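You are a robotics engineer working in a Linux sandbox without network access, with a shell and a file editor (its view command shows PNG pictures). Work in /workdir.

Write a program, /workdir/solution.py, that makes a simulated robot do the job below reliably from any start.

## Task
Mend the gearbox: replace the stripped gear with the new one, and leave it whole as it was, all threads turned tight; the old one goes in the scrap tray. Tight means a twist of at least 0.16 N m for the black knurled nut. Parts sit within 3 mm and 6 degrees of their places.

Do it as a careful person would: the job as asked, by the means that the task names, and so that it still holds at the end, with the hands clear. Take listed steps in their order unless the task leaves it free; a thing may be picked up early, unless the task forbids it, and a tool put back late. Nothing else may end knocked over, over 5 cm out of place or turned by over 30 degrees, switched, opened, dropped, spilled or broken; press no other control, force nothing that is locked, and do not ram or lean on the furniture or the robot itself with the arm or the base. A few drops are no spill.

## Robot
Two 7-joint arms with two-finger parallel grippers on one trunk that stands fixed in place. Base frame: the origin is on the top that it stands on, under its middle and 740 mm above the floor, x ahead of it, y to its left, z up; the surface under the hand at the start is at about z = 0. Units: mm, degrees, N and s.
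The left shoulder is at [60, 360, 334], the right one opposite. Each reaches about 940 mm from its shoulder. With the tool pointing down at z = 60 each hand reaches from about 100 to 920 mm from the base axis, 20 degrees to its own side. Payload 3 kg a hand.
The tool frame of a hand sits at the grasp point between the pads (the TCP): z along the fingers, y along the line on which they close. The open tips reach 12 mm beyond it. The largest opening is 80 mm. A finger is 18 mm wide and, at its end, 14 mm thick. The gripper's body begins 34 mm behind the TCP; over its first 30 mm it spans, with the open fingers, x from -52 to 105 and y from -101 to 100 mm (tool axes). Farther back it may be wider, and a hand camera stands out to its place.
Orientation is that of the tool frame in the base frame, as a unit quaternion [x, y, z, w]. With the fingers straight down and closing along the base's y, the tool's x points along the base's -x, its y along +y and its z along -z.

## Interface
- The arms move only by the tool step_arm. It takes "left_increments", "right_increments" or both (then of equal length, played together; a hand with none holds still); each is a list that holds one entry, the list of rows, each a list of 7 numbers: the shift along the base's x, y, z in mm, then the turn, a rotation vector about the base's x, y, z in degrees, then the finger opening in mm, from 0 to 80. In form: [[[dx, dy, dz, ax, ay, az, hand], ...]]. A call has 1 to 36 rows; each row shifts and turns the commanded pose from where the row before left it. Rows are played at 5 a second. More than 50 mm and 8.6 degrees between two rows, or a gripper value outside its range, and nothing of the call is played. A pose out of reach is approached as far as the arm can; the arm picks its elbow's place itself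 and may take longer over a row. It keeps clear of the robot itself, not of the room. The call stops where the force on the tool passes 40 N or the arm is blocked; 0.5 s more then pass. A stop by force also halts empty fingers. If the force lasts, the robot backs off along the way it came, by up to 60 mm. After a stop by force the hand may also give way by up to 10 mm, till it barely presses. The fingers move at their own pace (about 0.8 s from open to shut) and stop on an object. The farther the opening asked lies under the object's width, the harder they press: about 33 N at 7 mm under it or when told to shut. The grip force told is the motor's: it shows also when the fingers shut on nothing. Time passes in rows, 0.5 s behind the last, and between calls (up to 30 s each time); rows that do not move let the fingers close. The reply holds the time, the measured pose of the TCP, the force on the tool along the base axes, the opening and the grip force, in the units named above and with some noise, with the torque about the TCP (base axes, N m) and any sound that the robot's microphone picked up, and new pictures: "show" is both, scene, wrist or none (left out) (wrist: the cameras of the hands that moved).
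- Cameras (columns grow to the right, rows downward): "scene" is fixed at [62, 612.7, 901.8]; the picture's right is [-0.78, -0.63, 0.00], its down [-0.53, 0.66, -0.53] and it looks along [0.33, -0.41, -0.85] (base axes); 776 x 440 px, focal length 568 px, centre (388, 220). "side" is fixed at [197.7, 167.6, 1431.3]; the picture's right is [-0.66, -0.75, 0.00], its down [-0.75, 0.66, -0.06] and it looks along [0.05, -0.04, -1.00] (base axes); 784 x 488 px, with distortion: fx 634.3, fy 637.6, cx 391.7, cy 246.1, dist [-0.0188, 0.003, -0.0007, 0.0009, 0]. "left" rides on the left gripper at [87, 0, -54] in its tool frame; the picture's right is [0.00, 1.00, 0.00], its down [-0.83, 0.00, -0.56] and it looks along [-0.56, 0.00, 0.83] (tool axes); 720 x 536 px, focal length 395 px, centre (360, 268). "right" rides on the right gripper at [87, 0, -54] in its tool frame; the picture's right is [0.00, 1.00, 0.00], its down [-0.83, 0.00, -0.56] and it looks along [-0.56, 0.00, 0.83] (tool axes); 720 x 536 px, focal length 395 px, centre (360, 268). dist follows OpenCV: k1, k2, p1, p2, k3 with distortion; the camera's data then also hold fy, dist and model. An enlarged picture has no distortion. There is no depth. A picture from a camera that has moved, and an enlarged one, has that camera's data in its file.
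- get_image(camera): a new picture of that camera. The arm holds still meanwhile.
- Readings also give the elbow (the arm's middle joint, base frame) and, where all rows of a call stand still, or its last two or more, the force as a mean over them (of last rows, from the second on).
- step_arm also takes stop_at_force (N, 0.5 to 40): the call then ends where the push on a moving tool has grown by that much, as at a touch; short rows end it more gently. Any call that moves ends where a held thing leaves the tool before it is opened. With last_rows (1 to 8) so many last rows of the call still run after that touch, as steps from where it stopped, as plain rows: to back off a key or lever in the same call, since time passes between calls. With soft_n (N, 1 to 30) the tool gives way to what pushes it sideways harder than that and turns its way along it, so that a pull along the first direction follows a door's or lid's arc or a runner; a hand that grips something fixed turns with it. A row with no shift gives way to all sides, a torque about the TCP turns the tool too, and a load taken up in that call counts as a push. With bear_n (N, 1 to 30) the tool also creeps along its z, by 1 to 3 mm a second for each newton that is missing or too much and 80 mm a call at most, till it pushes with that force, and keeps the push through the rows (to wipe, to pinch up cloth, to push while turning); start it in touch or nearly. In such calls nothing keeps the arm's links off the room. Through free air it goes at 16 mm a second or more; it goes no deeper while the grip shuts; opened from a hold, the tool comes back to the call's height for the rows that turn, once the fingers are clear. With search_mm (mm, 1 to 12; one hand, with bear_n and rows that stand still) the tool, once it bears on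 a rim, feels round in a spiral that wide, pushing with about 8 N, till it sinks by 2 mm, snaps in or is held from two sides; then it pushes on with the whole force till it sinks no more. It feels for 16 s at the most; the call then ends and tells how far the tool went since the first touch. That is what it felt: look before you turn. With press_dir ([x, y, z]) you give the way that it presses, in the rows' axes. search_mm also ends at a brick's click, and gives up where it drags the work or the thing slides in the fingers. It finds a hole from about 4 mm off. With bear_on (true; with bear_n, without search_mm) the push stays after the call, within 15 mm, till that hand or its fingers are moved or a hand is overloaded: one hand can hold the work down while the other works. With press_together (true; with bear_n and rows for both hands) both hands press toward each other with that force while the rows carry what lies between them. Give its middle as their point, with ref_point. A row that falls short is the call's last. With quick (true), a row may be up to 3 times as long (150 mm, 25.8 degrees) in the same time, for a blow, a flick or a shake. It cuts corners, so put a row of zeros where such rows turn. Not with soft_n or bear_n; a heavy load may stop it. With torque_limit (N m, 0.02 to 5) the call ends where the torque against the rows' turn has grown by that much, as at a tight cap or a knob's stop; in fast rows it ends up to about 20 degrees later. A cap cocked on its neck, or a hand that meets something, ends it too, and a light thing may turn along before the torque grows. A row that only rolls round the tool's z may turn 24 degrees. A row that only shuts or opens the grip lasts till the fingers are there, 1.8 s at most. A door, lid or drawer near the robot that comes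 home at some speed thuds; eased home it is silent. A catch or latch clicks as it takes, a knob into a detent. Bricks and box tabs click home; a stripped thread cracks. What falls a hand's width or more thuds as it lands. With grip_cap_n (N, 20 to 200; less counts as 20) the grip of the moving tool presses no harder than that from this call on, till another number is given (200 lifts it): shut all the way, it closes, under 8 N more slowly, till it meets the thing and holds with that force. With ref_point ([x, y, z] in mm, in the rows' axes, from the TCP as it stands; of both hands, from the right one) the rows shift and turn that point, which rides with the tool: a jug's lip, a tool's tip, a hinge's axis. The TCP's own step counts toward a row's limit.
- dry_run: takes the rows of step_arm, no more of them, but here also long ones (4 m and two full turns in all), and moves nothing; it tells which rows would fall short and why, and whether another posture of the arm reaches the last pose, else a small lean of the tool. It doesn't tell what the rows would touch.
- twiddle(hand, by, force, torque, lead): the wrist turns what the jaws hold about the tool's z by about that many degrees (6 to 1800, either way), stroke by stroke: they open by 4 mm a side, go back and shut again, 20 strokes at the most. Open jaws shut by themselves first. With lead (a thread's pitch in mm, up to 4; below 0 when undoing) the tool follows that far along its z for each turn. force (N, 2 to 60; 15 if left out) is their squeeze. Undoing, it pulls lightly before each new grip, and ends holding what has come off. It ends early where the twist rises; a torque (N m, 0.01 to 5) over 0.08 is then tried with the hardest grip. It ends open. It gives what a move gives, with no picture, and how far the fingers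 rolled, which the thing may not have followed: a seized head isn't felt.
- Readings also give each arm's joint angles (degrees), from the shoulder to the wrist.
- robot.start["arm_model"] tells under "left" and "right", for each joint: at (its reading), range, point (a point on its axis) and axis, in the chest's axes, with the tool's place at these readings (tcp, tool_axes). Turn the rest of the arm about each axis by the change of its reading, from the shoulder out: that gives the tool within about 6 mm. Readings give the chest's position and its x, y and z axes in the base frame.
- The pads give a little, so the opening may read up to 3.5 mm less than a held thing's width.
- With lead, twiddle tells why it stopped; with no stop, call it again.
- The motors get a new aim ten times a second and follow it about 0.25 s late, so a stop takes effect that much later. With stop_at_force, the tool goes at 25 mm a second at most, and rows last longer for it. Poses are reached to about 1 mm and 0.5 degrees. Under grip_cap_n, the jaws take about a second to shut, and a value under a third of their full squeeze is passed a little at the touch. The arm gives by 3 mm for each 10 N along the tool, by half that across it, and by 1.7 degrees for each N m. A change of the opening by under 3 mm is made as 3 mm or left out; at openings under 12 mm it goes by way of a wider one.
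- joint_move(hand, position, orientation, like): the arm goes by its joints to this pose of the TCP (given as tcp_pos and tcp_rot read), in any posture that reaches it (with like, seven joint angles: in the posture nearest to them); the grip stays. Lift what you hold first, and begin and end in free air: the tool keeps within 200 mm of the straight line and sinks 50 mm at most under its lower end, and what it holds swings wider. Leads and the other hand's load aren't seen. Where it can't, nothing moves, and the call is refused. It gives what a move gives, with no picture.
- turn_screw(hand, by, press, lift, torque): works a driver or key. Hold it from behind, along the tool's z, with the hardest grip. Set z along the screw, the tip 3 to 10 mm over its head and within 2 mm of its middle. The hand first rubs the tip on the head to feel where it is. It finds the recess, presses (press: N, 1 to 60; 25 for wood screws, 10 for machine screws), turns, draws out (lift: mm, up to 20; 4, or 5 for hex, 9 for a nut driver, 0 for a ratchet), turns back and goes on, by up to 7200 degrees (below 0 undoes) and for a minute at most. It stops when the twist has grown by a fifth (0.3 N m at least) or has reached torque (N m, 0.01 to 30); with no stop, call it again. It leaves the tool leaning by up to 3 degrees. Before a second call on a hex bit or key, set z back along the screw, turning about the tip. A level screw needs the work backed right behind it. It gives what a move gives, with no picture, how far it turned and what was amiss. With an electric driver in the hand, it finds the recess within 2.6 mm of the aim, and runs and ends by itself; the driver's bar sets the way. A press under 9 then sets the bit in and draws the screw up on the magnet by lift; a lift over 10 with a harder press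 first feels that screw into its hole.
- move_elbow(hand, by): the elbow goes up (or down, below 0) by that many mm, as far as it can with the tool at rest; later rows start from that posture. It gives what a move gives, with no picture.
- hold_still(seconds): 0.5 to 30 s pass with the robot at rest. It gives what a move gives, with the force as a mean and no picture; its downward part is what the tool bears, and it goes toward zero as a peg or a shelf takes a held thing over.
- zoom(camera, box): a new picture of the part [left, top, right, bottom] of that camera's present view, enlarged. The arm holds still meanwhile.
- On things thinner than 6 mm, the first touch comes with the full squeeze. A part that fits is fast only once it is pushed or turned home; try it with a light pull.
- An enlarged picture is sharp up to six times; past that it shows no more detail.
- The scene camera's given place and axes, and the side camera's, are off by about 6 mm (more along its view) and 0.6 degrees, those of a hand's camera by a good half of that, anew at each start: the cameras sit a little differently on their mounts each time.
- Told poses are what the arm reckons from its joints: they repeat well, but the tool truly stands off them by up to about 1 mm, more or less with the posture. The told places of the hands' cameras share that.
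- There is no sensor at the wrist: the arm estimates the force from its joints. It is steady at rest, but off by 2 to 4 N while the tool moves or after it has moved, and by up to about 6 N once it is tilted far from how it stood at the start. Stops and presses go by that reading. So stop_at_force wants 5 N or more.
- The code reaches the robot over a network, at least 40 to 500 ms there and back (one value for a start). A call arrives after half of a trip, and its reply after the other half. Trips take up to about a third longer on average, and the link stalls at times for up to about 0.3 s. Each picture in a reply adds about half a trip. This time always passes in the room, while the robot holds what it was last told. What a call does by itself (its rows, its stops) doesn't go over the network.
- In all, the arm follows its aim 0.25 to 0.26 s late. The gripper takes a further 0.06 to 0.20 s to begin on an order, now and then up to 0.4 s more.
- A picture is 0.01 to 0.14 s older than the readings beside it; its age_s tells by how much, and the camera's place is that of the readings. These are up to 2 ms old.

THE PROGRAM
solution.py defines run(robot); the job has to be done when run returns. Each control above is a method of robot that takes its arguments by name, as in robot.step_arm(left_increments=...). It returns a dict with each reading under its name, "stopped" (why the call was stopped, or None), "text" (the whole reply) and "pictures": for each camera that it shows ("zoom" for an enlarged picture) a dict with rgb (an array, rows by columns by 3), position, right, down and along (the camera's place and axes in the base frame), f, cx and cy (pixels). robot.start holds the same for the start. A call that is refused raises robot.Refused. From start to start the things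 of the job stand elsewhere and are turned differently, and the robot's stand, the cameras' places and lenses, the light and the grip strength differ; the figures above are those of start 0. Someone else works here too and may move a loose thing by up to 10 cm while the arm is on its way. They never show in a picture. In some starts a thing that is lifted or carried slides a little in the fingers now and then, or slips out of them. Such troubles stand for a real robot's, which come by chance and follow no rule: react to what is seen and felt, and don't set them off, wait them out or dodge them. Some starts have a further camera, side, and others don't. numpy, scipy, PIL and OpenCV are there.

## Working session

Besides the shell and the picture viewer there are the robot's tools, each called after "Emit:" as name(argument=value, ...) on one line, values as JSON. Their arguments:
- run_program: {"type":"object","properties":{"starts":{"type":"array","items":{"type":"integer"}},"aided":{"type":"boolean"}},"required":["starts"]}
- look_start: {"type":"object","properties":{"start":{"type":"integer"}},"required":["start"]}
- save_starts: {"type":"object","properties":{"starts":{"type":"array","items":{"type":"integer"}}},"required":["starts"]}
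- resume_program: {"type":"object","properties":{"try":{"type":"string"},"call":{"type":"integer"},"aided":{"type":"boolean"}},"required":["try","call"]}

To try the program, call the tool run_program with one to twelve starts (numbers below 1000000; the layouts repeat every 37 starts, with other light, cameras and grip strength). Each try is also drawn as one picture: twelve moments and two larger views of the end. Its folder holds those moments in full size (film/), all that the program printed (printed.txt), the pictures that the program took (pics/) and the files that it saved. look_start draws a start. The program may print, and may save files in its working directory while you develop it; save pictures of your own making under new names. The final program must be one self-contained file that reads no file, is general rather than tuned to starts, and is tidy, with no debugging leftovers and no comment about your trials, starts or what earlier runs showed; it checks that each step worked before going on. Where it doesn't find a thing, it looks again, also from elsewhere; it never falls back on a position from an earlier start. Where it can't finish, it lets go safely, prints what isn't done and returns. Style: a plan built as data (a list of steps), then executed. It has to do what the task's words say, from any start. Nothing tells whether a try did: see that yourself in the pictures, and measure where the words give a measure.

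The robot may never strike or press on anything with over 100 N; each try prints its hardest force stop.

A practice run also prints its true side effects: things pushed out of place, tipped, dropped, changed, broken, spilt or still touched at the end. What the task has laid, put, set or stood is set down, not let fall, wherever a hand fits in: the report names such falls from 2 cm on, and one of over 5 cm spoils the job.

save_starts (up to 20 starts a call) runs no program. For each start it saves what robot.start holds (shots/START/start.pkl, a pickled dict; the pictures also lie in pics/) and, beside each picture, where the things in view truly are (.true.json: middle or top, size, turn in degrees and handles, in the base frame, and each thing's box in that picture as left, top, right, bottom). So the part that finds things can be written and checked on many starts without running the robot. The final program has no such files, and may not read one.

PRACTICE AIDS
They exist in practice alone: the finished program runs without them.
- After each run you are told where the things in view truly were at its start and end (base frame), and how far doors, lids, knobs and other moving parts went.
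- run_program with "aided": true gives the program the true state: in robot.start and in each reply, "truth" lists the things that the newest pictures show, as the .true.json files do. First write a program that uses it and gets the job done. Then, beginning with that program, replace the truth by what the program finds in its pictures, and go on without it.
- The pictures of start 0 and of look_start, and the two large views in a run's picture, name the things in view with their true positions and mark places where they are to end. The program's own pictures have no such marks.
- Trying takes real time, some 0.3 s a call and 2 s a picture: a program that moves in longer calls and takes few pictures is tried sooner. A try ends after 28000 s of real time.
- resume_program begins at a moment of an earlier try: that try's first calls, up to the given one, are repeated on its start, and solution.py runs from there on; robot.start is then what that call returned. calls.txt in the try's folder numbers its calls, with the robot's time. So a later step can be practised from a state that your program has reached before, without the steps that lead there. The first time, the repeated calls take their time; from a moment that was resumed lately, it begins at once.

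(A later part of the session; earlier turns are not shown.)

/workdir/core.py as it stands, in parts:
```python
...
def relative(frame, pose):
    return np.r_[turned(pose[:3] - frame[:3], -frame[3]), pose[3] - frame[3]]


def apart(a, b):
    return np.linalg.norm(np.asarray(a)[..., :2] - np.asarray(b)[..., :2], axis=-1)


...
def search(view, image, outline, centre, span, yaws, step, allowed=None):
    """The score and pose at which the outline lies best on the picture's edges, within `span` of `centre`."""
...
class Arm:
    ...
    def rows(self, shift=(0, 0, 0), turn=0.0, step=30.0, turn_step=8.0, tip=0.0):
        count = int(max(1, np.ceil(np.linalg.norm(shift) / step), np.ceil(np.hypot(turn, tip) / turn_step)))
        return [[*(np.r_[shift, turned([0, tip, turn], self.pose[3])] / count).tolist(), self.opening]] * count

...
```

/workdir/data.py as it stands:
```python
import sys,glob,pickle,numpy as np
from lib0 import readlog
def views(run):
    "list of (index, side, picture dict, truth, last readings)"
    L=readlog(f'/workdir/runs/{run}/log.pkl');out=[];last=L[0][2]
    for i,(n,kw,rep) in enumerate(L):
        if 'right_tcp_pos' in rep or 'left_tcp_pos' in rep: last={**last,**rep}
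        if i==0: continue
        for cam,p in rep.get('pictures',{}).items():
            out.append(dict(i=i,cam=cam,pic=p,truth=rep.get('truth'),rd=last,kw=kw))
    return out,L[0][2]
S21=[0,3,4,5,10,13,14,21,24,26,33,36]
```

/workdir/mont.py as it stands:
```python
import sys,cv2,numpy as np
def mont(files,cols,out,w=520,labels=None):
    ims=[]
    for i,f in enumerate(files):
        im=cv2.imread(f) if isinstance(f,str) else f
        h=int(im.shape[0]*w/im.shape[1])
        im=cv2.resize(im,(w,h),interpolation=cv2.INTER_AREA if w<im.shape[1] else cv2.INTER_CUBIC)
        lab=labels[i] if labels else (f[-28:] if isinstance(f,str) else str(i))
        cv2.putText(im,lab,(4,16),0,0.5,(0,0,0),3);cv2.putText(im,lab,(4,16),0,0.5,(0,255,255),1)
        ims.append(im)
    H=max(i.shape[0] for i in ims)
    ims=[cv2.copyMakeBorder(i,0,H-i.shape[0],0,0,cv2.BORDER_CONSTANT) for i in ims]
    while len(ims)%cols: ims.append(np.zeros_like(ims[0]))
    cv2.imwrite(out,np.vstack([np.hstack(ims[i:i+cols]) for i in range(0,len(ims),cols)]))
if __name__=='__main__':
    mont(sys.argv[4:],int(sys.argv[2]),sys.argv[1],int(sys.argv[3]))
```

```bash
cd /workdir; cat > t67.py <<'E'
# slide checks: the view after gripping against the view over the pin
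import re,sys,glob,numpy as np
from core import *
np.set_printoptions(precision=1,suppress=True,linewidth=200)
for f in sorted(sum((glob.glob('runs/%s*/trace.txt'%a) for a in sys.argv[1:]),[])):
    L=open(f).readlines();first=False;o=[]
    for i,l in enumerate(L):
        m=re.search(r'close_on (.*?) \[.*y(-?\d+) ',l)
        if m: first=True
        m=re.search(r'confirm_gearbox \[([^\]]*)\] -> (.*)',l)
        if m:
            a=np.array(m[1].split(),float);c='None' if 'None' in m[2] else '%.1f'%relative(a,np.array(m[2].strip()[1:-1].split(),float))[1]
        m=re.search(r' sight (.*?) \[([^\]]*)\] True -> \(([\d.]+), \[([^\]]*)\]',l)
        if m:
            a,b=np.array(m[2].split(),float),np.array(m[4].split(),float);d=apart(a,b)
            if first: first=False;d0=d;s0=m[3]
            elif a[2]>140 and 'slid' in ''.join(L[i:i+25]).split('release')[-1][:400] or 'confirm' in L[i-1]: o.append('%s %s:%.1f/%s %.1f/%s'%(c,m[1][:3]+m[1][11:12],d0,s0[1:],d,m[3][1:]))
    print(f[14:17],' | '.join(o))
E
python3 t67.py 040; grep -n "slid" -B42 runs/040_start162/trace.txt | grep -E "sight|confirm|close_on|slid|step \[0. 0. 0" | cut -c1-170 | head -30
```

```text
152 0.1 new:0.5/.57 0.5/.52 | 0.2 gre:0.5/.43 0.5/.44 | 0.3 yel:0.6/.40 1.1/.25 | 0.1 cov:0.6/.71 1.0/.54 | 0.3 nutm:1.4/.71 9.3/.36 | 0.6 nutm:0.6/.67 2.3/.63 | 0.6 nutm:0.5/.69 7.3/.56 | 0.4 nutm:0.5/.70 0.8/.67 | 0.0 nuto:0.5/.72 0.3/.67
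153 -0.1 new:0.5/.55 0.2/.42 | 0.0 gre:0.3/.52 0.2/.46 | 0.2 yel:1.3/.46 0.8/.30 | 0.3 cov:0.3/.72 0.8/.46 | -0.3 nutm:1.7/.74 1.1/.70 | 0.4 nuto:0.1/.71 6.2/.63 | 0.2 nuto:0.4/.69 0.8/.72
154 0.0 new:0.6/.56 0.1/.40 | 0.0 gre:0.2/.39 0.1/.29 | 0.0 yel:0.4/.39 0.3/.26 | 0.2 cov:0.2/.61 0.6/.43 | -0.1 nutm:0.8/.64 0.5/.68 | 0.1 nuto:0.2/.69 0.6/.74
155 -0.4 new:1.8/.52 1.5/.36 | -0.1 gre:1.7/.50 1.4/.35 | -0.1 yel:2.6/.44 1.1/.30 | 0.0 cov:1.4/.63 1.2/.45 | -0.2 nutm:1.4/.70 0.7/.78 | 0.2 nuto:1.4/.73 2.9/.80 | -0.1 nuto:1.0/.72 9.0/.55 | 0.0 nuto:1.0/.75 0.6/.81
156 0.0 new:0.9/.61 0.7/.31 | -0.1 gre:0.1/.52 0.9/.40 | -0.2 yel:0.4/.45 1.4/.23
157 0.1 new:2.5/.62 1.6/.36 | 0.0 gre:1.6/.49 1.6/.43 | 0.2 yel:1.8/.46 1.1/.24 | -0.1 cov:0.5/.49 0.3/.41 | -0.4 nutm:1.2/.62 3.1/.76 | 0.1 nutm:2.1/.67 1.2/.76 | -0.0 nuto:2.1/.66 0.3/.77
158 -0.2 new:1.1/.54 0.5/.53 | -0.3 gre:0.9/.49 0.6/.45 | 0.2 yel:1.1/.48 1.6/.29 | -0.1 cov:1.4/.64 1.3/.45 | 0.1 nutm:1.4/.70 0.7/.79 | -0.3 nuto:0.7/.69 1.9/.75
159 -0.1 new:1.6/.47 8.1/.11
160 -0.3 new:0.9/.59 1.0/.32 | 0.1 gre:1.0/.46 1.0/.34 | 0.1 yel:0.9/.47 1.2/.25 | -0.1 cov:1.0/.55 7.0/.32 | -0.1 cov:0.9/.60 7.3/.24 | -0.1 cov:1.0/.62 1.2/.31 | -0.1 nutm:1.3/.70 1.8/.80 | 0.4 nuto:2.6/.64 0.9/.76
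161 -0.3 new:1.4/.53 1.4/.32 | -0.2 gre:1.6/.41 1.4/.34 | -0.2 yel:1.3/.52 0.4/.31 | 0.1 cov:0.8/.70 0.5/.50 | 0.4 nutm:1.1/.64 0.3/.83 | -0.1 nuto:0.8/.69 1.1/.78
162 0.1 new:1.4/.50 3.1/.25 | 0.1 new:11.9/.10 2.2/.11 | -0.0 new:5.0/.10 11.6/.08 | 0.1 new:11.5/.11 12.2/.08 | 0.1 new:6.0/.10 10.8/.11 | 0.1 new:11.2/.09 11.6/.08
163 0.1 new:0.4/.55 0.7/.50 | 0.0 gre:1.7/.42 0.7/.45 | -0.2 yel:0.6/.45 0.9/.27 | 0.1 cov:0.4/.68 1.6/.47 | 0.2 nutm:0.5/.66 1.4/.75 | -0.1 nuto:0.6/.73 0.4/.75
454- 290  624.0     sight_gearbox [330.   26.6   0.  250.6] 8 3 -> [329.8  26.5   0.  250.5]
466- 294  630.2        sight new gear [397.5 361.   12.    0. ] -> (0.46, [396.9 361.   12.    7. ])
471- 294  630.2      close_on new gear [396.9 361.   12.    7. ] <left y43 p0 h13/0>
475- 298  643.2       . l step [0. 0. 0. 0.] p [396.3, 361.3, 25.5] F [1.6, 0.3, 0.1] Mz 0.14 op 46.8   
476- 299  643.2       sight new gear [397.4 361.7  11.9   7. ] True -> (0.10, [407.9 356.   11.9  24.5])
480- 302  652.2    confirm_gearbox [329.8  26.5   0.  250.5] -> [329.9  26.4   0.  250.5]
481- 302  652.2    sight new gear [ 333.9   41.3  154.3 -145.1] True -> (0.11, [ 331.8   41.8  154.3 -127.6])
491- 307  667.9      . l step [0. 0. 0. 0.] p [218.4, 99.0, 31.0] F [3.8, 0.9, 0.0] Mz 0.15 op 54.8   
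493: 308  670.1    TROUBLE in bring_over_pin : the new gear slid in the fingers
501- 312  674.9     sight_gearbox [329.9  26.4   0.  250.5] 8 3 -> [330.   26.5   0.  250.5]
513- 316  681.8        sight new gear [218.4 100.4  12.    0. ] -> (0.45, [217.6  99.7  12.    8.3])
518- 316  681.8      close_on new gear [217.6  99.7  12.    8.3] <left y-28 p0 h13/0>
522- 320  694.6       . l step [0. 0. 0. 0.] p [216.7, 99.3, 25.5] F [3.6, 1.0, -0.7] Mz 0.08 op 46.8   
523- 321  694.6       sight new gear [217.1  99.2  12.    8.3] True -> (0.10, [214.1  95.2  12.   29.6])
527- 324  700.4    confirm_gearbox [330.   26.5   0.  250.5] -> [330.   26.6   0.  250.3]
528- 324  700.4    sight new gear [334.2  40.7 154.8 -73.2] True -> (0.08, [323.4  36.4 154.8 -38.3])
538- 329  719.0      . l step [0. 0. 0. 0.] p [371.6, 447.8, 26.3] F [3.8, 1.4, 0.1] Mz 0.06 op 54.8   
540: 330  721.2    TROUBLE in bring_over_pin : the new gear slid in the fingers
548- 334  725.9     sight_gearbox [330.   26.6   0.  250.3] 8 3 -> [330.1  27.2   0.  250.5]
560- 338  731.2        sight new gear [376.3 449.9  12.    0. ] -> (0.45, [376.9 449.8  12.   15.4])
565- 338  731.2      close_on new gear [376.9 449.8  12.   15.4] <left y-21 p0 h13/0>
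569- 342  744.1       . l step [0. 0. 0. 0.] p [377.1, 449.1, 25.4] F [3.9, 1.9, -0.5] Mz 0.0 op 46.8   
570- 343  744.1       sight new gear [376.8 449.   11.9  15.4] True -> (0.11, [386.3 442.6  11.9  21.7])
574- 346  752.7    confirm_gearbox [330.1  27.2   0.  250.5] -> [330.2  27.2   0.  250.5]
575- 346  752.7    sight new gear [334.5  41.9 155.  -73.6] True -> (0.08, [344.2  34.5 155.  -73.9])
585- 351  771.3      . l step [0. 0. 0. 0.] p [372.6, 452.8, 26.3] F [3.3, 2.6, -0.2] Mz -0.16 op 54.8   
587: 352  773.6    TROUBLE in bring_over_pin : the new gear slid in the fingers
595- 356  777.9     sight_gearbox [330.2  27.2   0.  250.5] 8 3 -> [329.7  26.3   0.  250.6]
607- 360  783.0        sight new gear [377.9 456.3  12.    0. ] -> (0.44, [377.9 456.1  12.   26.6])
612- 360  783.0      close_on new gear [377.9 456.1  12.   26.6] <left y-45 p0 h13/0>
```

```bash
cd /workdir; cat t16.py; cat t56.py; python3 t16.py 040_start162 "new gear" | tail -12; python3 t16.py 040_start159 "new gear" | tail -5;  python3 t16.py 040_start159 "stripped gear" | tail -4; python3 t16.py 040_start156 "clear gear cover" | tail; python3 t36.py 040 | cut -c1-140
```

```text
import sys
from data import *
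L=readlog(f'runs/{sys.argv[1]}/log.pkl');name=sys.argv[2];last=None
for i,(n,kw,rep) in enumerate(L):
    for t in rep.get('truth') or []:
        if t['name']==name:
            c=np.round(t['centre'],1)
            if last is None or np.abs(c-last).max()>1.5: print(i,n,c,t['yaw'],t['tilt'])
            last=c
from data import *
from core import *
from mont import mont
ims=[];lab=[]
for run,idx,c in (('039_start134',(254,256,258),[330,60,73.]),('039_start151',(351,356,358,360),[395,100,73.]),('035_start117',(478,481),[415,-47,26.])):
  V,_=views(run)
  for v in V:
    if v['i'] in idx:
        w=View(v['pic'],np.zeros(6));p=w.project(np.array(c)).astype(int);r=110 if v['i']!=351 else 230
        im=cv2.cvtColor(np.uint8(w.rgb),cv2.COLOR_RGB2BGR);im=cv2.copyMakeBorder(im,299,299,299,299,0)[p[1]+299-r:p[1]+299+r,p[0]+299-r:p[0]+299+r]
        ims.append(cv2.resize(im,(440,440),interpolation=cv2.INTER_CUBIC));lab.append(run[-3:]+' '+str(v['i']))
mont(ims,3,'v/m.png',440,lab)
364 step_arm [376. 459.  22.] 62.0 175
366 step_arm [375. 459. 164.] 62.0 175
367 step_arm [338.  46. 166.] -2.0 175
369 step_arm [374. 456. 165.] 3.0 176
370 step_arm [374. 456.  29.] 3.0 175
371 step_arm [374. 457.  22.] 3.0 175
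373 step_arm [375. 457.  21.] 3.0 180
388 step_arm [375. 457. 165.] 3.0 179
389 step_arm [338.  47. 164.] -85.0 180
391 step_arm [374. 458. 164.] -81.0 180
392 step_arm [374. 457.  30.] -81.0 180
393 step_arm [374. 457.  21.] -81.0 180
28 step_arm [402. 235.  21.] -12.0 0
306 step_arm [400. 234.  21.] -12.0 0
308 step_arm [400. 235. 163.] -12.0 0
309 step_arm [325. -48. 161.] -25.0 0
311 step_arm [381. -18.  22.] -105.0 177
287 step_arm [ 411. -267.  164.] -64.0 0
289 step_arm [ 412. -265.  165.] -63.0 0
290 step_arm [ 412. -265.   34.] -63.0 0
291 step_arm [ 412. -265.   25.] -63.0 0
0 start [384. -77. 120.] -87.0 0
164 step_arm [384. -77. 142.] -87.0 0
165 step_arm [384. -77. 159.] -87.0 0
166 step_arm [383. 157. 159.] -90.0 0
167 step_arm [383. 157.  24.] -90.0 0
168 step_arm [383. 157.  16.] -90.0 0
301 step_arm [443. 228.  16.] -92.0 0
040_start152 95 dt15 w26 from z145 d129 z154 rel [186.  76.] ('black knurle', 1, 20.0, 0)
040_start154 165 dt17 w26 from z146 d125 z56 rel [-165.   93.] ('black knurle', 1, 20.0, 0)
040_start155 205 dt8 w45 from z129 d207 z168 rel [-177. -106.] ('clear gear c', 3, 16.0, 0)
040_start157 238 dt16 w47 from z98 d290 z54 rel [209. 185.] ('stripped gea', 3, 25.0, 0)
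040_start159 98 dt12 w26 from z146 d282 z124 rel [-122.  194.] ('black knurle', 1, 20.0, 0)
040_start159 257 dt9 w46 from z99 d235 z169 rel [218. -29.] ('stripped gea', 29, 25.0, 0)
040_start159 311 dt8 w46 from z24 d205 z167 rel [-30. 136.] ('yellow outpu', 32, 27.0, 0)
040_start160 331 dt10 w46 from z25 d1 z132 rel [-143.  122.] ('clear gear c', 1, 16.0, 0)
040_start162 185 dt11 w45 from z129 d232 z99 rel [-231.  -18.] ('clear gear c', 1, 16.0, 0)
040_start162 281 dt14 w47 from z25 d95 z168 rel [-330.  -23.] ('new gear', 25, 22.0, 174)
```

```bash
cd /workdir; python3 t16.py 040_start159 "stripped gear"; python3 t16.py 040_start162 "new gear" | sed -n 8,20p; grep -n "" runs/040_start162/trace.txt | sed -n 418,452p | cut -c1-175; grep -n "" runs/040_start159/trace.txt | awk -F'[: ]+' '$2>=255 && $2<=292' | grep -vE "choose_grasp|make_out" | cut -c1-150 | head -70
```

```text
0 start [325. -48.  94.] -61.0 0
255 step_arm [324. -48. 134.] -61.0 0
256 step_arm [324. -48. 165.] -61.0 0
257 step_arm [ 383. -261.   25.] -134.0 0
272 step_arm [ 383. -262.  173.] -134.0 0
273 step_arm [ 299. -245.  172.] -94.0 0
274 step_arm [ 298. -245.   29.] -94.0 0
275 step_arm [ 298. -246.   21.] -94.0 0
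286 step_arm [ 297. -245.  164.] -94.0 0
287 step_arm [ 411. -267.  164.] -64.0 0
289 step_arm [ 412. -265.  165.] -63.0 0
290 step_arm [ 412. -265.   34.] -63.0 0
291 step_arm [ 412. -265.   25.] -63.0 0
279 step_arm [335.  40. 162.] -73.0 0
281 step_arm [393. 356.  22.] -78.0 174
300 step_arm [393. 357. 160.] -77.0 179
301 step_arm [337.  47. 159.] 130.0 178
303 step_arm [213. 100. 160.] -136.0 179
304 step_arm [213. 100.  25.] -135.0 179
305 step_arm [213. 100.  21.] -135.0 179
322 step_arm [214. 102. 164.] -135.0 179
323 step_arm [335.  41. 164.] 143.0 179
325 step_arm [373. 451. 164.] 147.0 179
326 step_arm [372. 451.  30.] 147.0 179
327 step_arm [373. 451.  21.] 147.0 179
344 step_arm [372. 451. 164.] 147.0 179
418: 272  581.5       make_out  -> [356.3 419.6  12.    8.6]
419: 272  581.5       choose_grasp new gear <left y-28 p0 h13/0>
420: 272  581.5       choose_grasp  -> <left y-27 p0 h13/0>
421: 272  581.5      find  -> <left y-27 p0 h13/0>
422: 272  581.5      close_on new gear [356.3 419.6  12.    8.6] <left y-27 p0 h13/0>
423: 273  583.1       . l step [0.7 1.5 0.  0.7] p [356.9, 419.6, 164.9] F [3.8, 1.8, -1.1] Mz -0.06 op 61.6   
424: 274  588.6       . l step [  -0.6   -0.  -114.9    0. ] 11.0 p [356.7, 420.0, 50.1] F [2.2, 0.5, -0.1] Mz -0.01 op 61.6   
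425: 275  592.1       . l step [ -0.4  -0.4 -25.1   0.2] 8.0 p [357.2, 419.8, 25.0] F [3.1, 0.9, -0.4] Mz -0.02 op 61.6   
426: 276  594.2       . l step [0. 0. 0. 0.] p [357.3, 419.8, 24.9] F [3.3, 0.8, -0.9] Mz -0.05 op 46.8   
427: 277  594.2       sight new gear [356.4 420.2  11.8   8.6] True -> (0.50, [357.8 420.5  11.8   8.5])
428: 277  594.2    carry [334.4  39.3  97.9] -109.19
429: 278  596.6     . l step [  0.    0.  143.2   0. ] p [356.4, 419.6, 168.1] F [3.7, 1.6, -0.2] Mz -0.07 op 46.8   
430: 279  602.6     . l step [ -22.  -380.3   -0.2  -82.1] p [335.0, 39.7, 168.2] F [3.2, 0.6, 0.2] Mz -0.01 op 46.4   
431: 280  602.6    confirm_gearbox [329.9  26.7   0.  250.5] -> [330.   26.6   0.  250.6]
432: 280  602.6    sight new gear [334.9  42.3 155.2 -73.6] True -> (0.25, [336.5  44.9 155.2 -73.4])
433: 280  602.6    free_spot left
434: 280  602.6    free_spot  -> ([371.5 451.   12. ], 255.00)
435: 280  602.6    set_down [371.5 451.   12. ] 255.00
436: 280  602.6     carry [371.1 449.4  24.9] 255.00
437: 281  608.2      . l step [ 36.8 408.7  -0.2   4.3] p [416.1, 345.4, 167.5] F [4.9, -0.5, -0.3] Mz 0.13 op 0.0  ng left the tool; the commanded pose is now the measured on
438: 281  608.2      TROUBLE in carry : stopped in row 21 (left hand): the held thing left the tool; the commanded pose is now the measured one
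439: 281  608.2  recover 
440: 282  609.3   . l step [ 0.   0.  17.5  0. ] p [415.8, 345.7, 185.1] F [3.7, 0.3, -2.1] Mz -0.02 op 0.0   
441: 282  609.3   locate new gear
442: 282  609.3    scan new gear ()
443: 283  610.4     . l step [ 0.   0.  29.9  0. ] p [415.2, 345.6, 215.2] F [4.0, -0.6, -0.8] Mz -0.09 op 0.0   
444: 284  613.1     . l join  p [380.0, 599.9, 449.9] F [2.4, 1.4, -0.6] Mz 0.08 op 0.0 [-36 -29  -1 130   0  79 -36]  
445: 285  615.9     . r join  p [329.8, 50.7, 519.8] F [-0.2, -0.5, 1.3] Mz -0.05 op 80.0 [ 69  -6 -17  97  10  98  54]  
446: 286  615.9     glimpse new gear [331.5 131.   12. ] (200.00, 410.00) -> (0.84, [395.5 363.   12.    0. ])
447: 286  615.9    scan  -> [395.5 363.   12.    0. ]
448: 286  615.9  fit new gear
449: 286  615.9   bring_over_pin new gear
450: 286  615.9    look_at_gearbox 
451: 287  619.3     . r join  p [339.9, -349.9, 699.8] F [0.5, 0.0, 0.5] Mz -0.17 op 80.0 [  2 -32   0  93   0 120   2]  
452: 288  622.5     . l join  p [344.7, 68.8, 215.2] F [3.4, 2.1, -1.0] Mz 0.2 op 0.0 [ 47 -13  -1 153   0  40 -63]  
385: 255  513.3      . l step [ 0.   0.  39.5  0. ] 9.0 p [324.2, -47.9, 138.3] F [-0.2, 0.3, 0.2] Mz -0.25 op 46.3   
386: 255  513.3     draw_off  -> True
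387: 255  513.3   carry [ 410.5 -266.5   16. ] 225.00
388: 256  514.8    . l step [ 0.   0.  30.8  0. ] p [323.9, -47.7, 169.9] F [0.8, 0.1, -0.3] Mz -0.06 op 46.3   
389: 257  518.5    . l step [  86.6 -218.8   -0.8  -73.7] p [411.5, -265.8, 168.6] F [0.3, 0.6, 1.7] Mz -0.02 op 29.4  ng left the tool; the commanded
390: 257  518.5    TROUBLE in carry : stopped in row 17 (left hand): the held thing left the tool; the commanded pose is now the measured one
391: 257  518.5  recover 
392: 258  519.9   . l step [0. 0. 0. 0.] p [411.7, -266.3, 168.9] F [-0.3, 0.6, 0.6] Mz 0.07 op 33.0   
393: 259  520.8   . l step [ 0.   0.  16.1  0. ] p [411.5, -265.6, 184.8] F [-0.2, 0.6, 0.1] Mz -0.03 op 33.0   
394: 259  520.8   locate stripped gear
395: 259  520.8    scan stripped gear ()
396: 260  522.0     . l step [ 0.   0.  30.2  0. ] p [411.6, -265.3, 214.7] F [0.8, 0.1, 1.1] Mz -0.02 op 33.0   
397: 261  525.2     . l join  p [379.8, 599.7, 449.9] F [1.4, 0.2, 0.9] Mz -0.02 op 33.0 [-35 -29  -1 130  -1  79 -36]  
398: 262  527.9     . r join  p [329.6, 50.6, 520.0] F [-1.1, -2.0, 1.3] Mz 0.02 op 80.0 [ 70  -6 -17  96  10  98  54]  
399: 263  527.9     glimpse stripped gear [346.5  27.5  12. ] (200.00, 410.00) -> (0.67, [ 386.5 -262.5   12.     0. ])
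400: 263  527.9    scan  -> [ 386.5 -262.5   12.     0. ]
401: 263  527.9  discard stripped gear
402: 263  527.9   take_upright stripped gear
403: 263  527.9    take stripped gear
404: 263  527.9     find stripped gear
407: 264  531.6      . r join  p [340.0, -350.4, 700.0] F [-0.4, -0.8, 0.3] Mz -0.05 op 80.0 [  2 -32   0  93   0 120   2]  
408: 265  535.9      . l join  p [387.3, -262.1, 214.7] F [0.8, 0.7, 0.4] Mz 0.02 op 33.0 [  60   34    3   88   -2   58 -129]  
409: 266  537.8      . l step [ -0.8  -0.4 -49.7  -0.2] p [385.2, -263.1, 166.0] F [0.9, 1.0, 2.7] Mz 0.07 op 80.0   
411: 267  537.8       glimpse stripped gear [ 386.5 -262.5   16. ] 14 None -> (0.79, [ 382.5 -260.5   16.     0. ])
412: 267  537.8       sight stripped gear [ 382.5 -260.5   16.     0. ] -> (0.66, [ 383.  -261.    16.    10.1])
416: 267  537.8     find  -> <left y-190 p0 h21.5/0>
417: 267  537.8     close_on stripped gear [ 383.  -261.    16.    10.1] <left y-190 p0 h21.5/0>
418: 268  539.4      . l step [-2.3  3.5  0.   2.4] p [383.2, -259.1, 165.8] F [0.2, 0.9, 1.2] Mz 0.06 op 27.9   
419: 269  544.8      . l step [  -0.2   -1.9 -111.8    0. ] 11.0 p [383.8, -261.6, 52.7] F [0.3, 0.8, 2.0] Mz -0.09 op 27.9   
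420: 270  547.2      . l step [ -0.8   0.6 -15.2  -0.1] 8.0 p [382.4, -260.9, 37.6] F [0.3, 0.3, 1.2] Mz -0.08 op 27.9   
421: 271  548.4      . l step [0. 0. 0. 0.] p [382.4, -260.9, 37.6] F [0.5, 0.3, 1.6] Mz -0.07 op 16.6   
422: 271  548.4    free_spot left
423: 271  548.4    free_spot  -> ([ 298.5 -244.5   12. ], 210.00)
424: 271  548.4    set_down [ 298.5 -244.5   12. ] 210.00
425: 271  548.4     carry [ 297.9 -244.8   33.6] 210.00
426: 272  550.5      . l step [  0.    0.  147.4   0. ] p [382.5, -261.0, 185.5] F [-0.4, 0.2, 0.7] Mz 0.0 op 16.6   
427: 273  552.3      . l step [-84.6  16.2  -0.5  39.9] p [298.5, -244.4, 184.8] F [0.1, 0.6, 0.6] Mz 0.13 op 16.6   
428: 274  558.9     . l step [  -0.6   -0.4 -142.2    0. ] 11.0 p [297.9, -244.4, 42.3] F [-0.4, 0.7, 1.2] Mz -0.02 op 16.6   
429: 275  562.1     . l step [  0.   -0.4 -17.7   0. ] 7.0 p [297.7, -244.8, 34.0] F [1.2, 1.4, 1.9] Mz -0.15 op 16.6  ose now lies on the row's line,
430: 276  563.1     . l step [0.  0.  1.2 0. ] p [297.7, -244.9, 34.7] F [0.9, 1.2, 0.2] Mz -0.15 op 16.6   
431: 276  563.1     release 
432: 277  564.3      . l step [0. 0. 0. 0.] p [297.7, -244.9, 34.7] F [0.9, 1.3, 0.2] Mz -0.16 op 24.6   
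433: 278  566.3     . l step [  0.    0.  150.3   0. ] p [298.4, -244.7, 185.7] F [1.1, 1.3, 1.1] Mz -0.15 op 24.6   
434: 278  566.3    take stripped gear
435: 278  566.3     find stripped gear
438: 279  567.8      . l step [ -0.1   0.1 -20.7 -16.1] p [297.9, -244.6, 164.7] F [0.3, 1.0, 1.4] Mz 0.02 op 80.0   
440: 280  567.8       glimpse stripped gear [ 298.3 -244.6   12. ] 14 None -> (0.81, [ 298.3 -244.6   12.     0. ])
441: 280  567.8       sight stripped gear [ 298.3 -244.6   12.     0. ] -> (0.62, [ 297.8 -245.1   12.    14.2])
445: 280  567.8     find  -> <left y-166 p0 h13/0>
446: 280  567.8     close_on stripped gear [ 297.8 -245.1   12.    14.2] <left y-166 p0 h13/0>
447: 281  569.2      . l step [-0.4  0.6  0.   0.5] p [297.7, -244.7, 164.8] F [0.4, 1.0, 1.6] Mz 0.03 op 62.0   
448: 282  574.6      . l step [   0.1   -0.4 -114.8    0. ] 11.0 p [298.1, -244.5, 49.6] F [1.1, 1.0, 0.8] Mz 0.0 op 62.0   
449: 283  578.0      . l step [ -0.3  -0.6 -24.6  -0.1] 8.0 p [298.1, -244.2, 25.5] F [0.6, 0.7, 1.1] Mz 0.02 op 62.0   
450: 284  579.4      . l step [0. 0. 0. 0.] p [298.1, -244.2, 25.6] F [0.5, 0.7, 1.3] Mz -0.01 op 46.3   
451: 285  579.4      sight stripped gear [ 298.  -245.4   12.2   14.2] True -> (0.43, [ 298.5 -244.1   12.2   13.6])
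452: 285  579.4   carry [ 410.5 -266.5   16. ] 225.00
453: 286  581.7    . l step [  0.    0.  142.8   0. ] p [297.5, -244.2, 168.2] F [-0.7, 0.7, 0.4] Mz -0.05 op 46.3   
454: 287  583.5    . l step [113.  -22.3   0.4  30.6] p [411.6, -266.3, 168.4] F [-0.1, 0.9, 1.6] Mz 0.01 op 46.3   
455: 288  583.5   set_down [ 412.5 -264.5   16. ] 225.00
456: 288  583.5    carry [ 412.8 -264.2   29.6] 225.00
457: 289  585.0     . l step [1.  3.  0.2 0.3] p [411.5, -263.9, 169.2] F [-0.6, -0.1, 0.4] Mz 0.0 op 46.3   
458: 290  591.2    . l step [   1.3   -0.3 -130.6    0. ] 11.0 p [412.1, -264.2, 39.2] F [0.2, 0.9, 0.2] Mz 0.08 op 46.3   
459: 291  594.5    . l step [  0.7   0.  -18.6   0. ] 7.0 p [412.0, -264.6, 29.8] F [-0.6, 0.7, 1.2] Mz 0.0 op 46.3  ose now lies on the row's line, a
460: 292  595.5    . l step [0.  0.  1.2 0. ] p [412.0, -264.0, 30.5] F [0.8, 0.7, 0.6] Mz -0.04 op 46.3   
461: 292  595.5    release 
```

```bash
cd /workdir; ls runs/040_start159 | head -20; cat > t68.py <<'E'
# how held parts moved in the fingers (true place against the TCP)
import glob,sys,pickle,numpy as np
from core import *
np.set_printoptions(precision=0,suppress=True,linewidth=200)
def load(f):
    F=open(f,'rb');out=[]
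    while 1:
        try: x=pickle.load(F)
        except EOFError: return out
        if isinstance(x,tuple) and len(x)==3: x[2].pop('pictures',None);out.append(x)
PARTS=('new gear','stripped gear','green gear','yellow output gear','clear gear cover','black knurled nut')
for f in sorted(sum((glob.glob('runs/%s*/log.pkl'%a) for a in sys.argv[1:]),[])):
    L=load(f);ref=None;o=[]
    for i,(n,kw,rep) in enumerate(L):
        if n!='step_arm': continue
        h='left' if 'left_increments' in kw else 'right';rows=np.array(kw[h+'_increments'][0]);p=np.array(rep[h+'_tcp_pos']);R=Rotation.from_quat(rep[h+'_tcp_rot'])
        T=[t for t in rep.get('truth') or [] if t['name'] in PARTS];lost='left the tool' in (rep.get('stopped') or '')
        if rows[-1,6]>0 or lost:
            if o: print(f[5:8],f[14:17],name[:9],'w%.0f'%w,*o,'LOST %d'%i if lost else 'ok')
            elif lost: print(f[5:8],f[14:17],name[:9],'w%.0f'%w,'LOST %d z%.0f'%(i,p[2]))
            ref=None;o=[];continue
        if ref is None:
            t=min(T,key=lambda t:np.linalg.norm(np.array(t['centre'])-p),default=None)
            if t and rep[h+'_opening']>5: name=t['name'];ref=R.inv().apply(np.array(t['centre'])-p);w=rep[h+'_opening'];last=np.zeros(3)
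            continue
        t=min((t for t in T if t['name']==name),key=lambda t:np.linalg.norm(np.array(t['centre'])-p),default=None)
        if t is None: continue
        d=R.inv().apply(np.array(t['centre'])-p)-ref
        if np.linalg.norm(d-last)>2.6 and np.linalg.norm(d)<30: o.append('%d%s z%.0f t%d w%.1f'%(i,d,p[2],t['tilt'],rep[h+'_opening']));last=d
E
python3 t68.py 035 037 038 039 040 | cut -c1-170
```

```text
calls.txt
core_used.txt
film
film.png
log.pkl
pics
printed.txt
solution.py
trace.txt
035 114 black knu w26 LOST 79 z70
035 114 black knu w26 410[-0.  0.  9.] z185 t2 w25.1 ok
035 115 black knu w26 546[ 4.  0. -0.] z140 t0 w26.0 ok
035 116 black knu w26 404[-2.  1. -1.] z143 t0 w25.6 ok
035 117 clear gea w45 LOST 202 z150
035 117 black knu w26 LOST 474 z185
035 121 black knu w26 397[-2. -1. -1.] z142 t0 w25.7 ok
035 122 black knu w26 489[3. 0. 0.] z140 t0 w26.3 ok
035 122 black knu w26 585[-3. -1.  0.] z141 t0 w26.3 ok
035 123 black knu w26 410[ 3.  0. -1.] z140 t0 w25.9 ok
037 125 new gear w47 322[-1.  0.  3.] z28 t0 w46.4 ok
037 125 yellow ou w15 433[-1.  0.  6.] z184 t0 w14.4 ok
037 125 black knu w26 LOST 517 z106
037 125 black knu w26 547[0. 1. 3.] z184 t0 w25.6 ok
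037 125 black knu w26 600[-1.  1.  2.] z38 t3 w25.6 ok
037 127 black knu w26 96[-0.  0.  5.] z185 t1 w25.6 ok
037 127 yellow ou w15 365[-0. -0.  5.] z185 t0 w15.1 ok
037 127 clear gea w45 412[-0. -0.  3.] z185 t4 w45.4 415[-0. -0.  0.] z25 t0 w45.4 ok
037 128 clear gea w45 LOST 179 z147
037 128 stripped  w47 245[ 0. -0.  4.] z185 t0 w46.5 ok
037 128 new gear w47 263[-0.  0.  3.] z184 t1 w46.5 ok
037 128 clear gea w45 470[-1. -0.  5.] z185 t0 w45.2 ok
037 130 green gea w47 LOST 254 z111
037 130 yellow ou w15 389[-0.  0.  3.] z52 t1 w14.6 ok
037 130 clear gea w45 423[1. 0. 3.] z184 t4 w45.4 ok
037 130 black knu w26 LOST 468 z142
037 130 black knu w26 LOST 501 z144
037 131 clear gea w45 LOST 165 z184
037 131 stripped  w47 213[-0. -0.  4.] z186 t0 w46.4 LOST 216
037 131 clear gea w45 464[-3. -1.  5.] z185 t4 w45.2 466[ 1. -0.  0.] z28 t0 w45.2 ok
038 133 black knu w26 564[-3.  0. -1.] z139 t0 w26.1 ok
038 135 black knu w26 97[0. 0. 4.] z184 t0 w25.5 ok
038 135 green gea w16 LOST 317 z185
038 136 new gear w47 LOST 233 z142
038 136 clear gea w45 LOST 321 z136
038 137 stripped  w46 459[-0. -1.  5.] z33 t0 w46.2 ok
038 138 new gear w46 272[ 1. -0.  3.] z185 t0 w46.4 ok
038 138 new gear w46 294[-0.  0.  4.] z141 t0 w46.4 ok
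038 138 black knu w26 378[ 0. -0.  3.] z185 t0 w25.4 ok
038 139 green gea w47 218[-0.  1.  3.] z185 t1 w46.6 ok
038 141 black knu w26 93[-0.  3.  0.] z140 t0 w25.5 ok
038 141 black knu w26 97[-1.  2. -1.] z141 t0 w25.5 ok
038 141 black knu w26 101[-1.  3.  0.] z142 t0 w25.5 ok
038 141 black knu w26 105[-1.  3. -1.] z141 t0 w25.5 ok
038 141 black knu w26 109[-1.  3.  0.] z142 t0 w25.5 ok
038 141 black knu w26 113[-0.  3. -1.] z142 t0 w25.5 ok
038 141 black knu w26 117[-0.  3.  0.] z143 t0 w25.5 ok
038 141 black knu w26 121[ 0.  3. -1.] z143 t0 w25.5 ok
038 141 clear gea w46 166[ 0. -1.  3.] z34 t0 w45.1 ok
038 141 stripped  w47 216[-0. -0.  4.] z185 t1 w46.5 ok
038 141 clear gea w46 296[-0.  1.  3.] z185 t0 w45.1 ok
038 141 clear gea w46 LOST 311 z121
038 141 clear gea w46 327[-0.  1.  6.] z215 t1 w45.1 ok
038 141 clear gea w46 LOST 342 z169
038 141 black knu w26 417[ 2. -2.  1.] z144 t0 w25.5 ok
038 142 black knu w26 412[ 3. -0. -0.] z140 t0 w26.0 414[ 6. -1. -0.] z140 t0 w25.6 ok
039 134 green gea w47 215[-0. -0.  4.] z185 t0 w46.4 LOST 216
039 134 new gear w47 249[0. 0. 3.] z185 t0 w46.4 LOST 250
039 137 black knu w26 96[ 0. -0.  4.] z186 t0 w25.7 ok
039 137 stripped  w46 LOST 235 z186
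039 137 black knu w26 462[ 3.  1. -0.] z139 t0 w26.4 ok
039 146 new gear w16 LOST 26 z186
039 146 new gear w16 LOST 38 z151
039 146 black knu w26 550[-3.  0. -0.] z140 t0 w25.6 ok
039 147 clear gea w45 LOST 360 z129
039 147 black knu w26 398[-1. -1.  2.] z185 t0 w25.4 400[ 0. -0.  5.] z185 t0 w25.4 ok
039 147 black knu w26 654[-3. -0. -0.] z140 t0 w26.0 ok
039 148 black knu w26 531[ 3. -0. -0.] z140 t0 w26.0 ok
039 149 new gear w47 275[1. 1. 3.] z186 t0 w46.5 ok
039 149 clear gea w46 358[-0. -0.  5.] z214 t1 w45.1 ok
039 151 stripped  w47 215[-0.  1.  3.] z185 t0 w46.5 ok
039 151 green gea w47 262[ 1. -1.  5.] z184 t1 w46.5 ok
039 151 yellow ou w15 306[-1.  1.  4.] z185 t1 w14.8 ok
039 151 clear gea w46 349[ 1. -0.  6.] z186 t0 w45.0 LOST 352
039 174 green gea w47 LOST 218 z185
039 174 stripped  w47 255[1. 1. 5.] z185 t1 w46.4 ok
039 174 black knu w26 432[ 3.  0. -1.] z140 t0 w26.0 ok
039 179 yellow ou w15 330[1. 0. 5.] z185 t0 w14.8 332[ 0. -1.  8.] z185 t0 w14.6 ok
039 179 black knu w26 469[ 3.  0. -1.] z140 t0 w25.8 ok
040 152 black knu w26 LOST 95 z154
040 152 clear gea w45 182[-0. -1.  3.] z34 t0 w45.2 ok
040 152 black knu w26 357[ 0. -0.  7.] z171 t1 w25.2 358[ 0.  1. 10.] z172 t1 w25.2 ok
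040 152 black knu w26 401[1. 0. 5.] z170 t1 w25.6 ok
040 153 black knu w26 117[-1.  1.  3.] z170 t0 w25.7 ok
040 153 stripped  w46 253[0. 0. 4.] z138 t1 w46.5 ok
040 153 black knu w25 478[0. 0. 3.] z172 t1 w25.4 ok
040 154 black knu w26 LOST 165 z56
040 155 black knu w26 117[ 1. -0.  4.] z170 t1 w25.6 ok
040 155 clear gea w45 LOST 205 z168
040 155 black knu w25 494[-0.  0.  6.] z171 t0 w25.1 ok
040 157 black knu w26 167[-1. -1.  4.] z170 t0 w25.7 ok
040 157 clear gea w45 184[-1.  0.  3.] z168 t0 w45.0 ok
040 157 stripped  w47 LOST 238 z54
040 159 black knu w26 LOST 98 z124
040 159 black knu w26 158[-1. -3.  0.] z144 t0 w25.7 ok
040 159 black knu w26 190[-1. -2.  2.] z36 t0 w25.6 ok
040 159 stripped  w46 LOST 257 z169
040 159 new gear w46 309[-0.  0.  3.] z168 t0 w46.3 LOST 311
040 160 stripped  w47 217[1. 1. 4.] z169 t1 w46.4 ok
040 160 clear gea w46 327[0. 0. 5.] z186 t1 w45.1 LOST 331
040 160 black knu w26 480[ 3. -0. -1.] z140 t0 w25.9 484[ 6. -0. -1.] z140 t0 w26.2 ok
040 162 black knu w26 97[1. 1. 3.] z171 t0 w25.6 ok
040 162 black knu w26 167[0. 0. 3.] z171 t1 w25.6 ok
040 162 clear gea w45 LOST 185 z99
040 162 green gea w47 240[-0. -0.  4.] z168 t0 w46.4 ok
040 162 new gear w47 LOST 281 z168
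040 162 new gear w47 300[ 1. -1.  4.] z168 t179 w46.8 ok
```

```bash
cd /workdir; cat mc.py; grep -n "" runs/040_start156/trace.txt | awk -F'[: ]+' '$2>=296 && $2<=318' | cut -c1-150 | head -60
```

```text
# Monte Carlo of the planner on random layouts
import pickle,time,sys,cv2,collections
from core import *
from t9 import R,draw,mont
from multiprocessing import Pool
cv2.setNumThreads(1)
np.set_printoptions(precision=0,suppress=True,linewidth=200)
START=pickle.load(open('/workdir/shots/0/start.pkl','rb'))
def corners(b): return np.array([b.middle+turned([x*b.half[0],y*b.half[1],0],b.yaw) for x in(-1,1) for y in(-1,1)])
def layout(seed):
    g=np.random.default_rng(seed);r=R();r.start=START;J=Job(r);U=g.uniform
    J.board=np.r_[U(305,352),U(-53,153),0,U(-94,-86)];J.tray=compose(J.board,np.r_[295,65,0,0.])
    while 1:
        J.gearbox=compose(J.board,np.r_[U(-170,104),U(-55,64),0,np.clip(g.normal(0,20),-48,45)]);B=Block(J.gearbox[:3],J.gearbox[3],PLATE_HALF)
        n=compose(J.board,np.r_[U(-290,36),U(-124,-46),12,U(0,360)])
        if -105<J.gearbox[1]<175 and J.gearbox[0]>254 and n[0]>220 and J.board_gap(corners(B)).max()<0 and B.gap(Block(J.tray[:3],J.tray[3],TRAY_HALF))>10 and B.gap(Block(n[:3],J.gearbox[3],(24,24)))>8: break
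    J.loose[NEW_GEAR]=n;J.worker=J.arm=max(J.left,J.right,key=J.stud_reach)
    return J,g
def moved(J,part,g,count):
    p0=J.loose[part];out=[]
    for _ in range(200):
        p=p0+np.r_[turned([g.uniform(45,100),0,0],g.uniform(0,360)),g.normal(0,6)]
        B=Block(p[:3],p[3] if part is COVER else J.board[3],part.shape.half)
        oth=[Block(J.tray[:3],J.tray[3],TRAY_HALF),Block(J.gearbox[:3],J.gearbox[3],PLATE_HALF)]+[Block(q[:3],q[3],o.shape.half) for o,q in J.loose.items() if o is not part]
        gaps=J.board_gap(corners(B))
        if (gaps.max()>0 if p0[2]>5 else gaps.min()<0) or min(B.gap(o) for o in oth)<2: continue
        J.loose[part]=p;G=J.choose_grasp(part);J.cases.append((part.name,{k.name:v for k,v in J.loose.items()}))
        if G is None and hasattr(J,'choose_drag'): out.append((part.name,'drag' if J.choose_drag(part) else 'none',p))
        else: out.append((part.name,'none' if G is None else 'tight' if J.clearance(part,p[:3],G)<1 else 'ok' if G.arm is J.worker and not G.pitch else 'lean',p))
        if len(out)==count: break
    J.loose[part]=p0;return out
def plan(s):
    J,g=layout(s);J.cases=[('first',{'new gear':J.loose[NEW_GEAR]})];o=[J.worker.side[0]];M=[];bad=None
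    try:
        G=J.choose_grasp(NEW_GEAR);p=J.loose[NEW_GEAR]
        if G is None: raise Trouble('no grasp of the new gear')
        if G.hold is not NEW_GEAR.shape.hold or G.arm is not J.worker:
            M+=moved(J,NEW_GEAR,g,3)
            a=J.arm=G.arm;a.pitch=G.pitch;a.pose=np.r_[p[:3],G.yaw];del J.loose[NEW_GEAR];J.load=NEW_GEAR;J.grasp=G;J.held=np.r_[0,0,0,p[3]-G.yaw]
            f,y=J.free_spot(J.worker);J.loose[NEW_GEAR]=np.r_[f,y+J.held[3]]
        a=J.arm=J.worker;a.pitch=0
        for part in (OUTPUT_NUT,MOTOR_NUT,COVER,YELLOW_GEAR,GREEN_GEAR):
            a.pose=np.r_[seat_of(part,J.gearbox)[:3],J.heading()];J.load=part;J.grasp=Grasp(a,0.,0.,part.shape.hold);del J.mounted[part];J.held=np.r_[0,0,0,J.gearbox[3]-a.pose[3]-part.shape.hold_phase]
            f,y=J.free_spot(a);o.append((part.name,int(J.clearance(part,f,Grasp(a,y,0.,part.shape.hold))),f[2]));J.loose[part]=np.r_[f,y+J.held[3]]
        im=draw(J)
        if max(J.tray_spot(OLD_GEAR,a)[0],J.tray_spot(OLD_GEAR,J.other(a))[0])<-3: raise Trouble('tray')
        for part in (NEW_GEAR,GREEN_GEAR,YELLOW_GEAR,COVER,MOTOR_NUT,OUTPUT_NUT):
            G=J.choose_grasp(part)
            if G is None: raise Trouble('no grasp of '+part.name)
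            if G.arm is not a or G.pitch: o.append(('again',0,12))
            M+=moved(J,part,g,4);del J.loose[part]
    except Trouble as e: bad=str(e);im=draw(J)
    return s,bad,o,M,im[40:460,80:1040],J.cases
if __name__=='__main__':
    t=time.time()
    with Pool(2) as P: out=P.map(plan,range(int(sys.argv[1]),int(sys.argv[2])),1)
    print(collections.Counter(b for _,b,*_ in out),[s for s,b,*_ in out if b],'%.0f s'%(time.time()-t))
    sp=[x for _,_,o,*_ in out for x in o[1:]]
    print('on table',collections.Counter(n for n,c,z in sp if z<5),'tight<8',collections.Counter(n for n,c,z in sp if c<8))
    C=collections.Counter((n,k) for *_,M,_,_ in out for n,k,p in M)
    for n in sorted({n for n,k in C}): print(n,{k:v for (m,k),v in C.items() if m==n})
    B=[(s,im) for s,b,_,_,im,_ in out if b][:16] or [(s,im) for s,b,_,_,im,_ in out][:16]
    mont([im for _,im in B],4,'v/m.png',480,[str(s) for s,_ in B])
    pickle.dump([x[:4]+x[5:] for x in out],open('v/mc.pkl','wb'))
473: 296  577.6       . l step [ 0.   0.  29.7  0. ] p [380.5, -33.7, 215.1] F [-0.7, -1.7, -0.6] Mz -0.29 op 80.0   
474: 297  579.6       . l join  p [383.0, 186.4, 214.9] F [0.4, -3.1, -0.7] Mz -0.18 op 80.0 [  5 -23  25 160  14  42 -72]  
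475: 298  580.8       . l step [  0.1  -0.3 -49.9   0. ] p [383.4, 186.1, 165.1] F [0.1, -1.7, 0.6] Mz -0.1 op 80.0   
476: 299  580.8       make_out cover [382.9 156.1  12. ]
477: 299  580.8        glimpse cover [382.9 156.1  12. ] 130 -> (0.67, [382.9 156.1  12.  270. ])
478: 299  580.8        sight cover [382.9 156.1  12.  270. ] -> (0.65, [382.7 156.7  12.  269.7])
479: 299  580.8       make_out  -> [382.7 156.7  12.  269.7]
480: 299  580.8       choose_grasp cover <left y-90 p0 h12.8/0>
481: 299  580.8       choose_grasp  -> <left y-90 p0 h12.8/0>
482: 299  580.8      find  -> <left y-90 p0 h12.8/0>
483: 299  580.8      close_on cover [382.7 156.7  12.  269.7] <left y-90 p0 h12.8/0>
484: 300  583.0       . l step [ -0.3 -28.4   0.   -0.2] p [383.0, 158.0, 165.2] F [-0.9, -2.0, 0.0] Mz -0.09 op 62.1   
485: 301  589.0       . l step [  -0.3   -1.3 -125.2    0. ] 11.0 p [382.4, 157.4, 40.2] F [0.3, -1.2, 0.6] Mz 0.02 op 62.1   
486: 302  591.1       . l step [  0.3  -0.7 -15.4   0.3] 8.0 p [383.2, 156.7, 32.0] F [-0.6, -1.6, 1.3] Mz 0.03 op 62.1  ose now lies on the row's lin
487: 302  591.1       TROUBLE in close_on : the fingers didn't get round the cover
488: 302  591.1  recover 
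489: 303  593.0   . l step [  0.   0. 153.   0.] p [382.3, 156.8, 185.0] F [0.9, -1.4, -0.6] Mz -0.21 op 62.1   
490: 303  593.0  fit cover
491: 303  593.0   bring_over_pin cover
492: 303  593.0    look_at_gearbox 
493: 304  594.0     . l step [ 0.  0. 30.  0.] p [382.7, 157.0, 214.9] F [-0.4, -1.7, -2.0] Mz -0.25 op 62.1   
494: 305  596.0     . l join  p [381.6, -33.8, 215.2] F [0.1, -1.3, -1.6] Mz -0.08 op 62.1 [ 39   3  12 134  -1  43 -35]  
495: 306  597.2     . l step [ -0.5   0.3 -30.2  -0.2] p [380.6, -33.1, 184.1] F [0.9, -1.6, -0.1] Mz -0.13 op 62.1   
496: 307  597.2     sight_gearbox [383.8 -78.4   0.  273.6] 8 3 -> [384.1 -78.3   0.  273.6]
497: 307  597.2    look_at_gearbox  -> ..
498: 307  597.2    take_upright cover
499: 307  597.2     take cover
500: 307  597.2      find cover
501: 307  597.2       choose_grasp cover
502: 307  597.2       choose_grasp  -> <left y-90 p0 h12.8/0>
503: 308  598.5       . l step [ 0.  0. 31.  0.] p [380.3, -33.0, 215.7] F [-0.2, -2.8, 0.4] Mz -0.19 op 80.0   
504: 309  600.3       . l join  p [382.9, 187.4, 215.2] F [-0.1, -3.8, -0.5] Mz -0.11 op 80.0 [  6 -23  24 160  14  42 -73]  
505: 310  601.4       . l step [ -0.   -0.7 -50.2   0.1] p [382.4, 186.6, 164.9] F [0.0, -2.0, -0.6] Mz -0.15 op 80.0   
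506: 311  601.4       make_out cover [382.7 156.7  12. ]
507: 311  601.4        glimpse cover [382.7 156.7  12. ] 130 -> (0.53, [442.7 226.7  12.  268. ])
508: 311  601.4        sight cover [442.7 226.7  12.  268. ] -> (0.50, [442.5 227.3  12.  268.3])
509: 311  601.4       make_out  -> [442.5 227.3  12.  268.3]
510: 311  601.4       choose_grasp cover <left y-90 p0 h12.8/0>
511: 311  601.4       choose_grasp cover
512: 311  601.4       scan cover ([442.5 227.3  12.  268.3])
513: 312  603.9        . l step [ 0.   0.  50.3  0. ] p [382.9, 186.4, 215.2] F [-0.2, -1.9, -1.7] Mz -0.13 op 80.0   
514: 313  606.0        . l join  p [380.1, 600.7, 449.9] F [-0.6, -1.6, -1.1] Mz -0.08 op 80.0 [-35 -29  -1 130  -1  78 -36]  
515: 313  606.0        measure_camera right
516: 314  607.9         . r join  p [422.5, -44.3, 270.4] F [2.4, -0.2, 0.0] Mz -0.02 op 80.0 [ 36   1   6 124   0  70   0]  
517: 315  609.1         . r step [-38.3 -33.1   0.    0. ] p [384.4, -78.7, 270.7] F [4.5, 2.1, 0.1] Mz -0.13 op 80.0   
518: 316  609.1         sight_gearbox [384.1 -78.3   0.  273.6] 18 3 [-12.  -8.  -4.   0.   4.   8.  12.] -> [384.8 -74.3  -6.4 273.7]
519: 317  610.5         . r step [38.1 33.4  0.   0. ] p [422.6, -45.0, 269.7] F [0.6, -1.6, 0.5] Mz 0.08 op 80.0   
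520: 318  612.2         . r join  p [435.2, -81.8, 249.4] F [1.7, 1.7, 0.5] Mz 0.04 op 80.0 [ 31  -2   2 132  12  62  35]  
```

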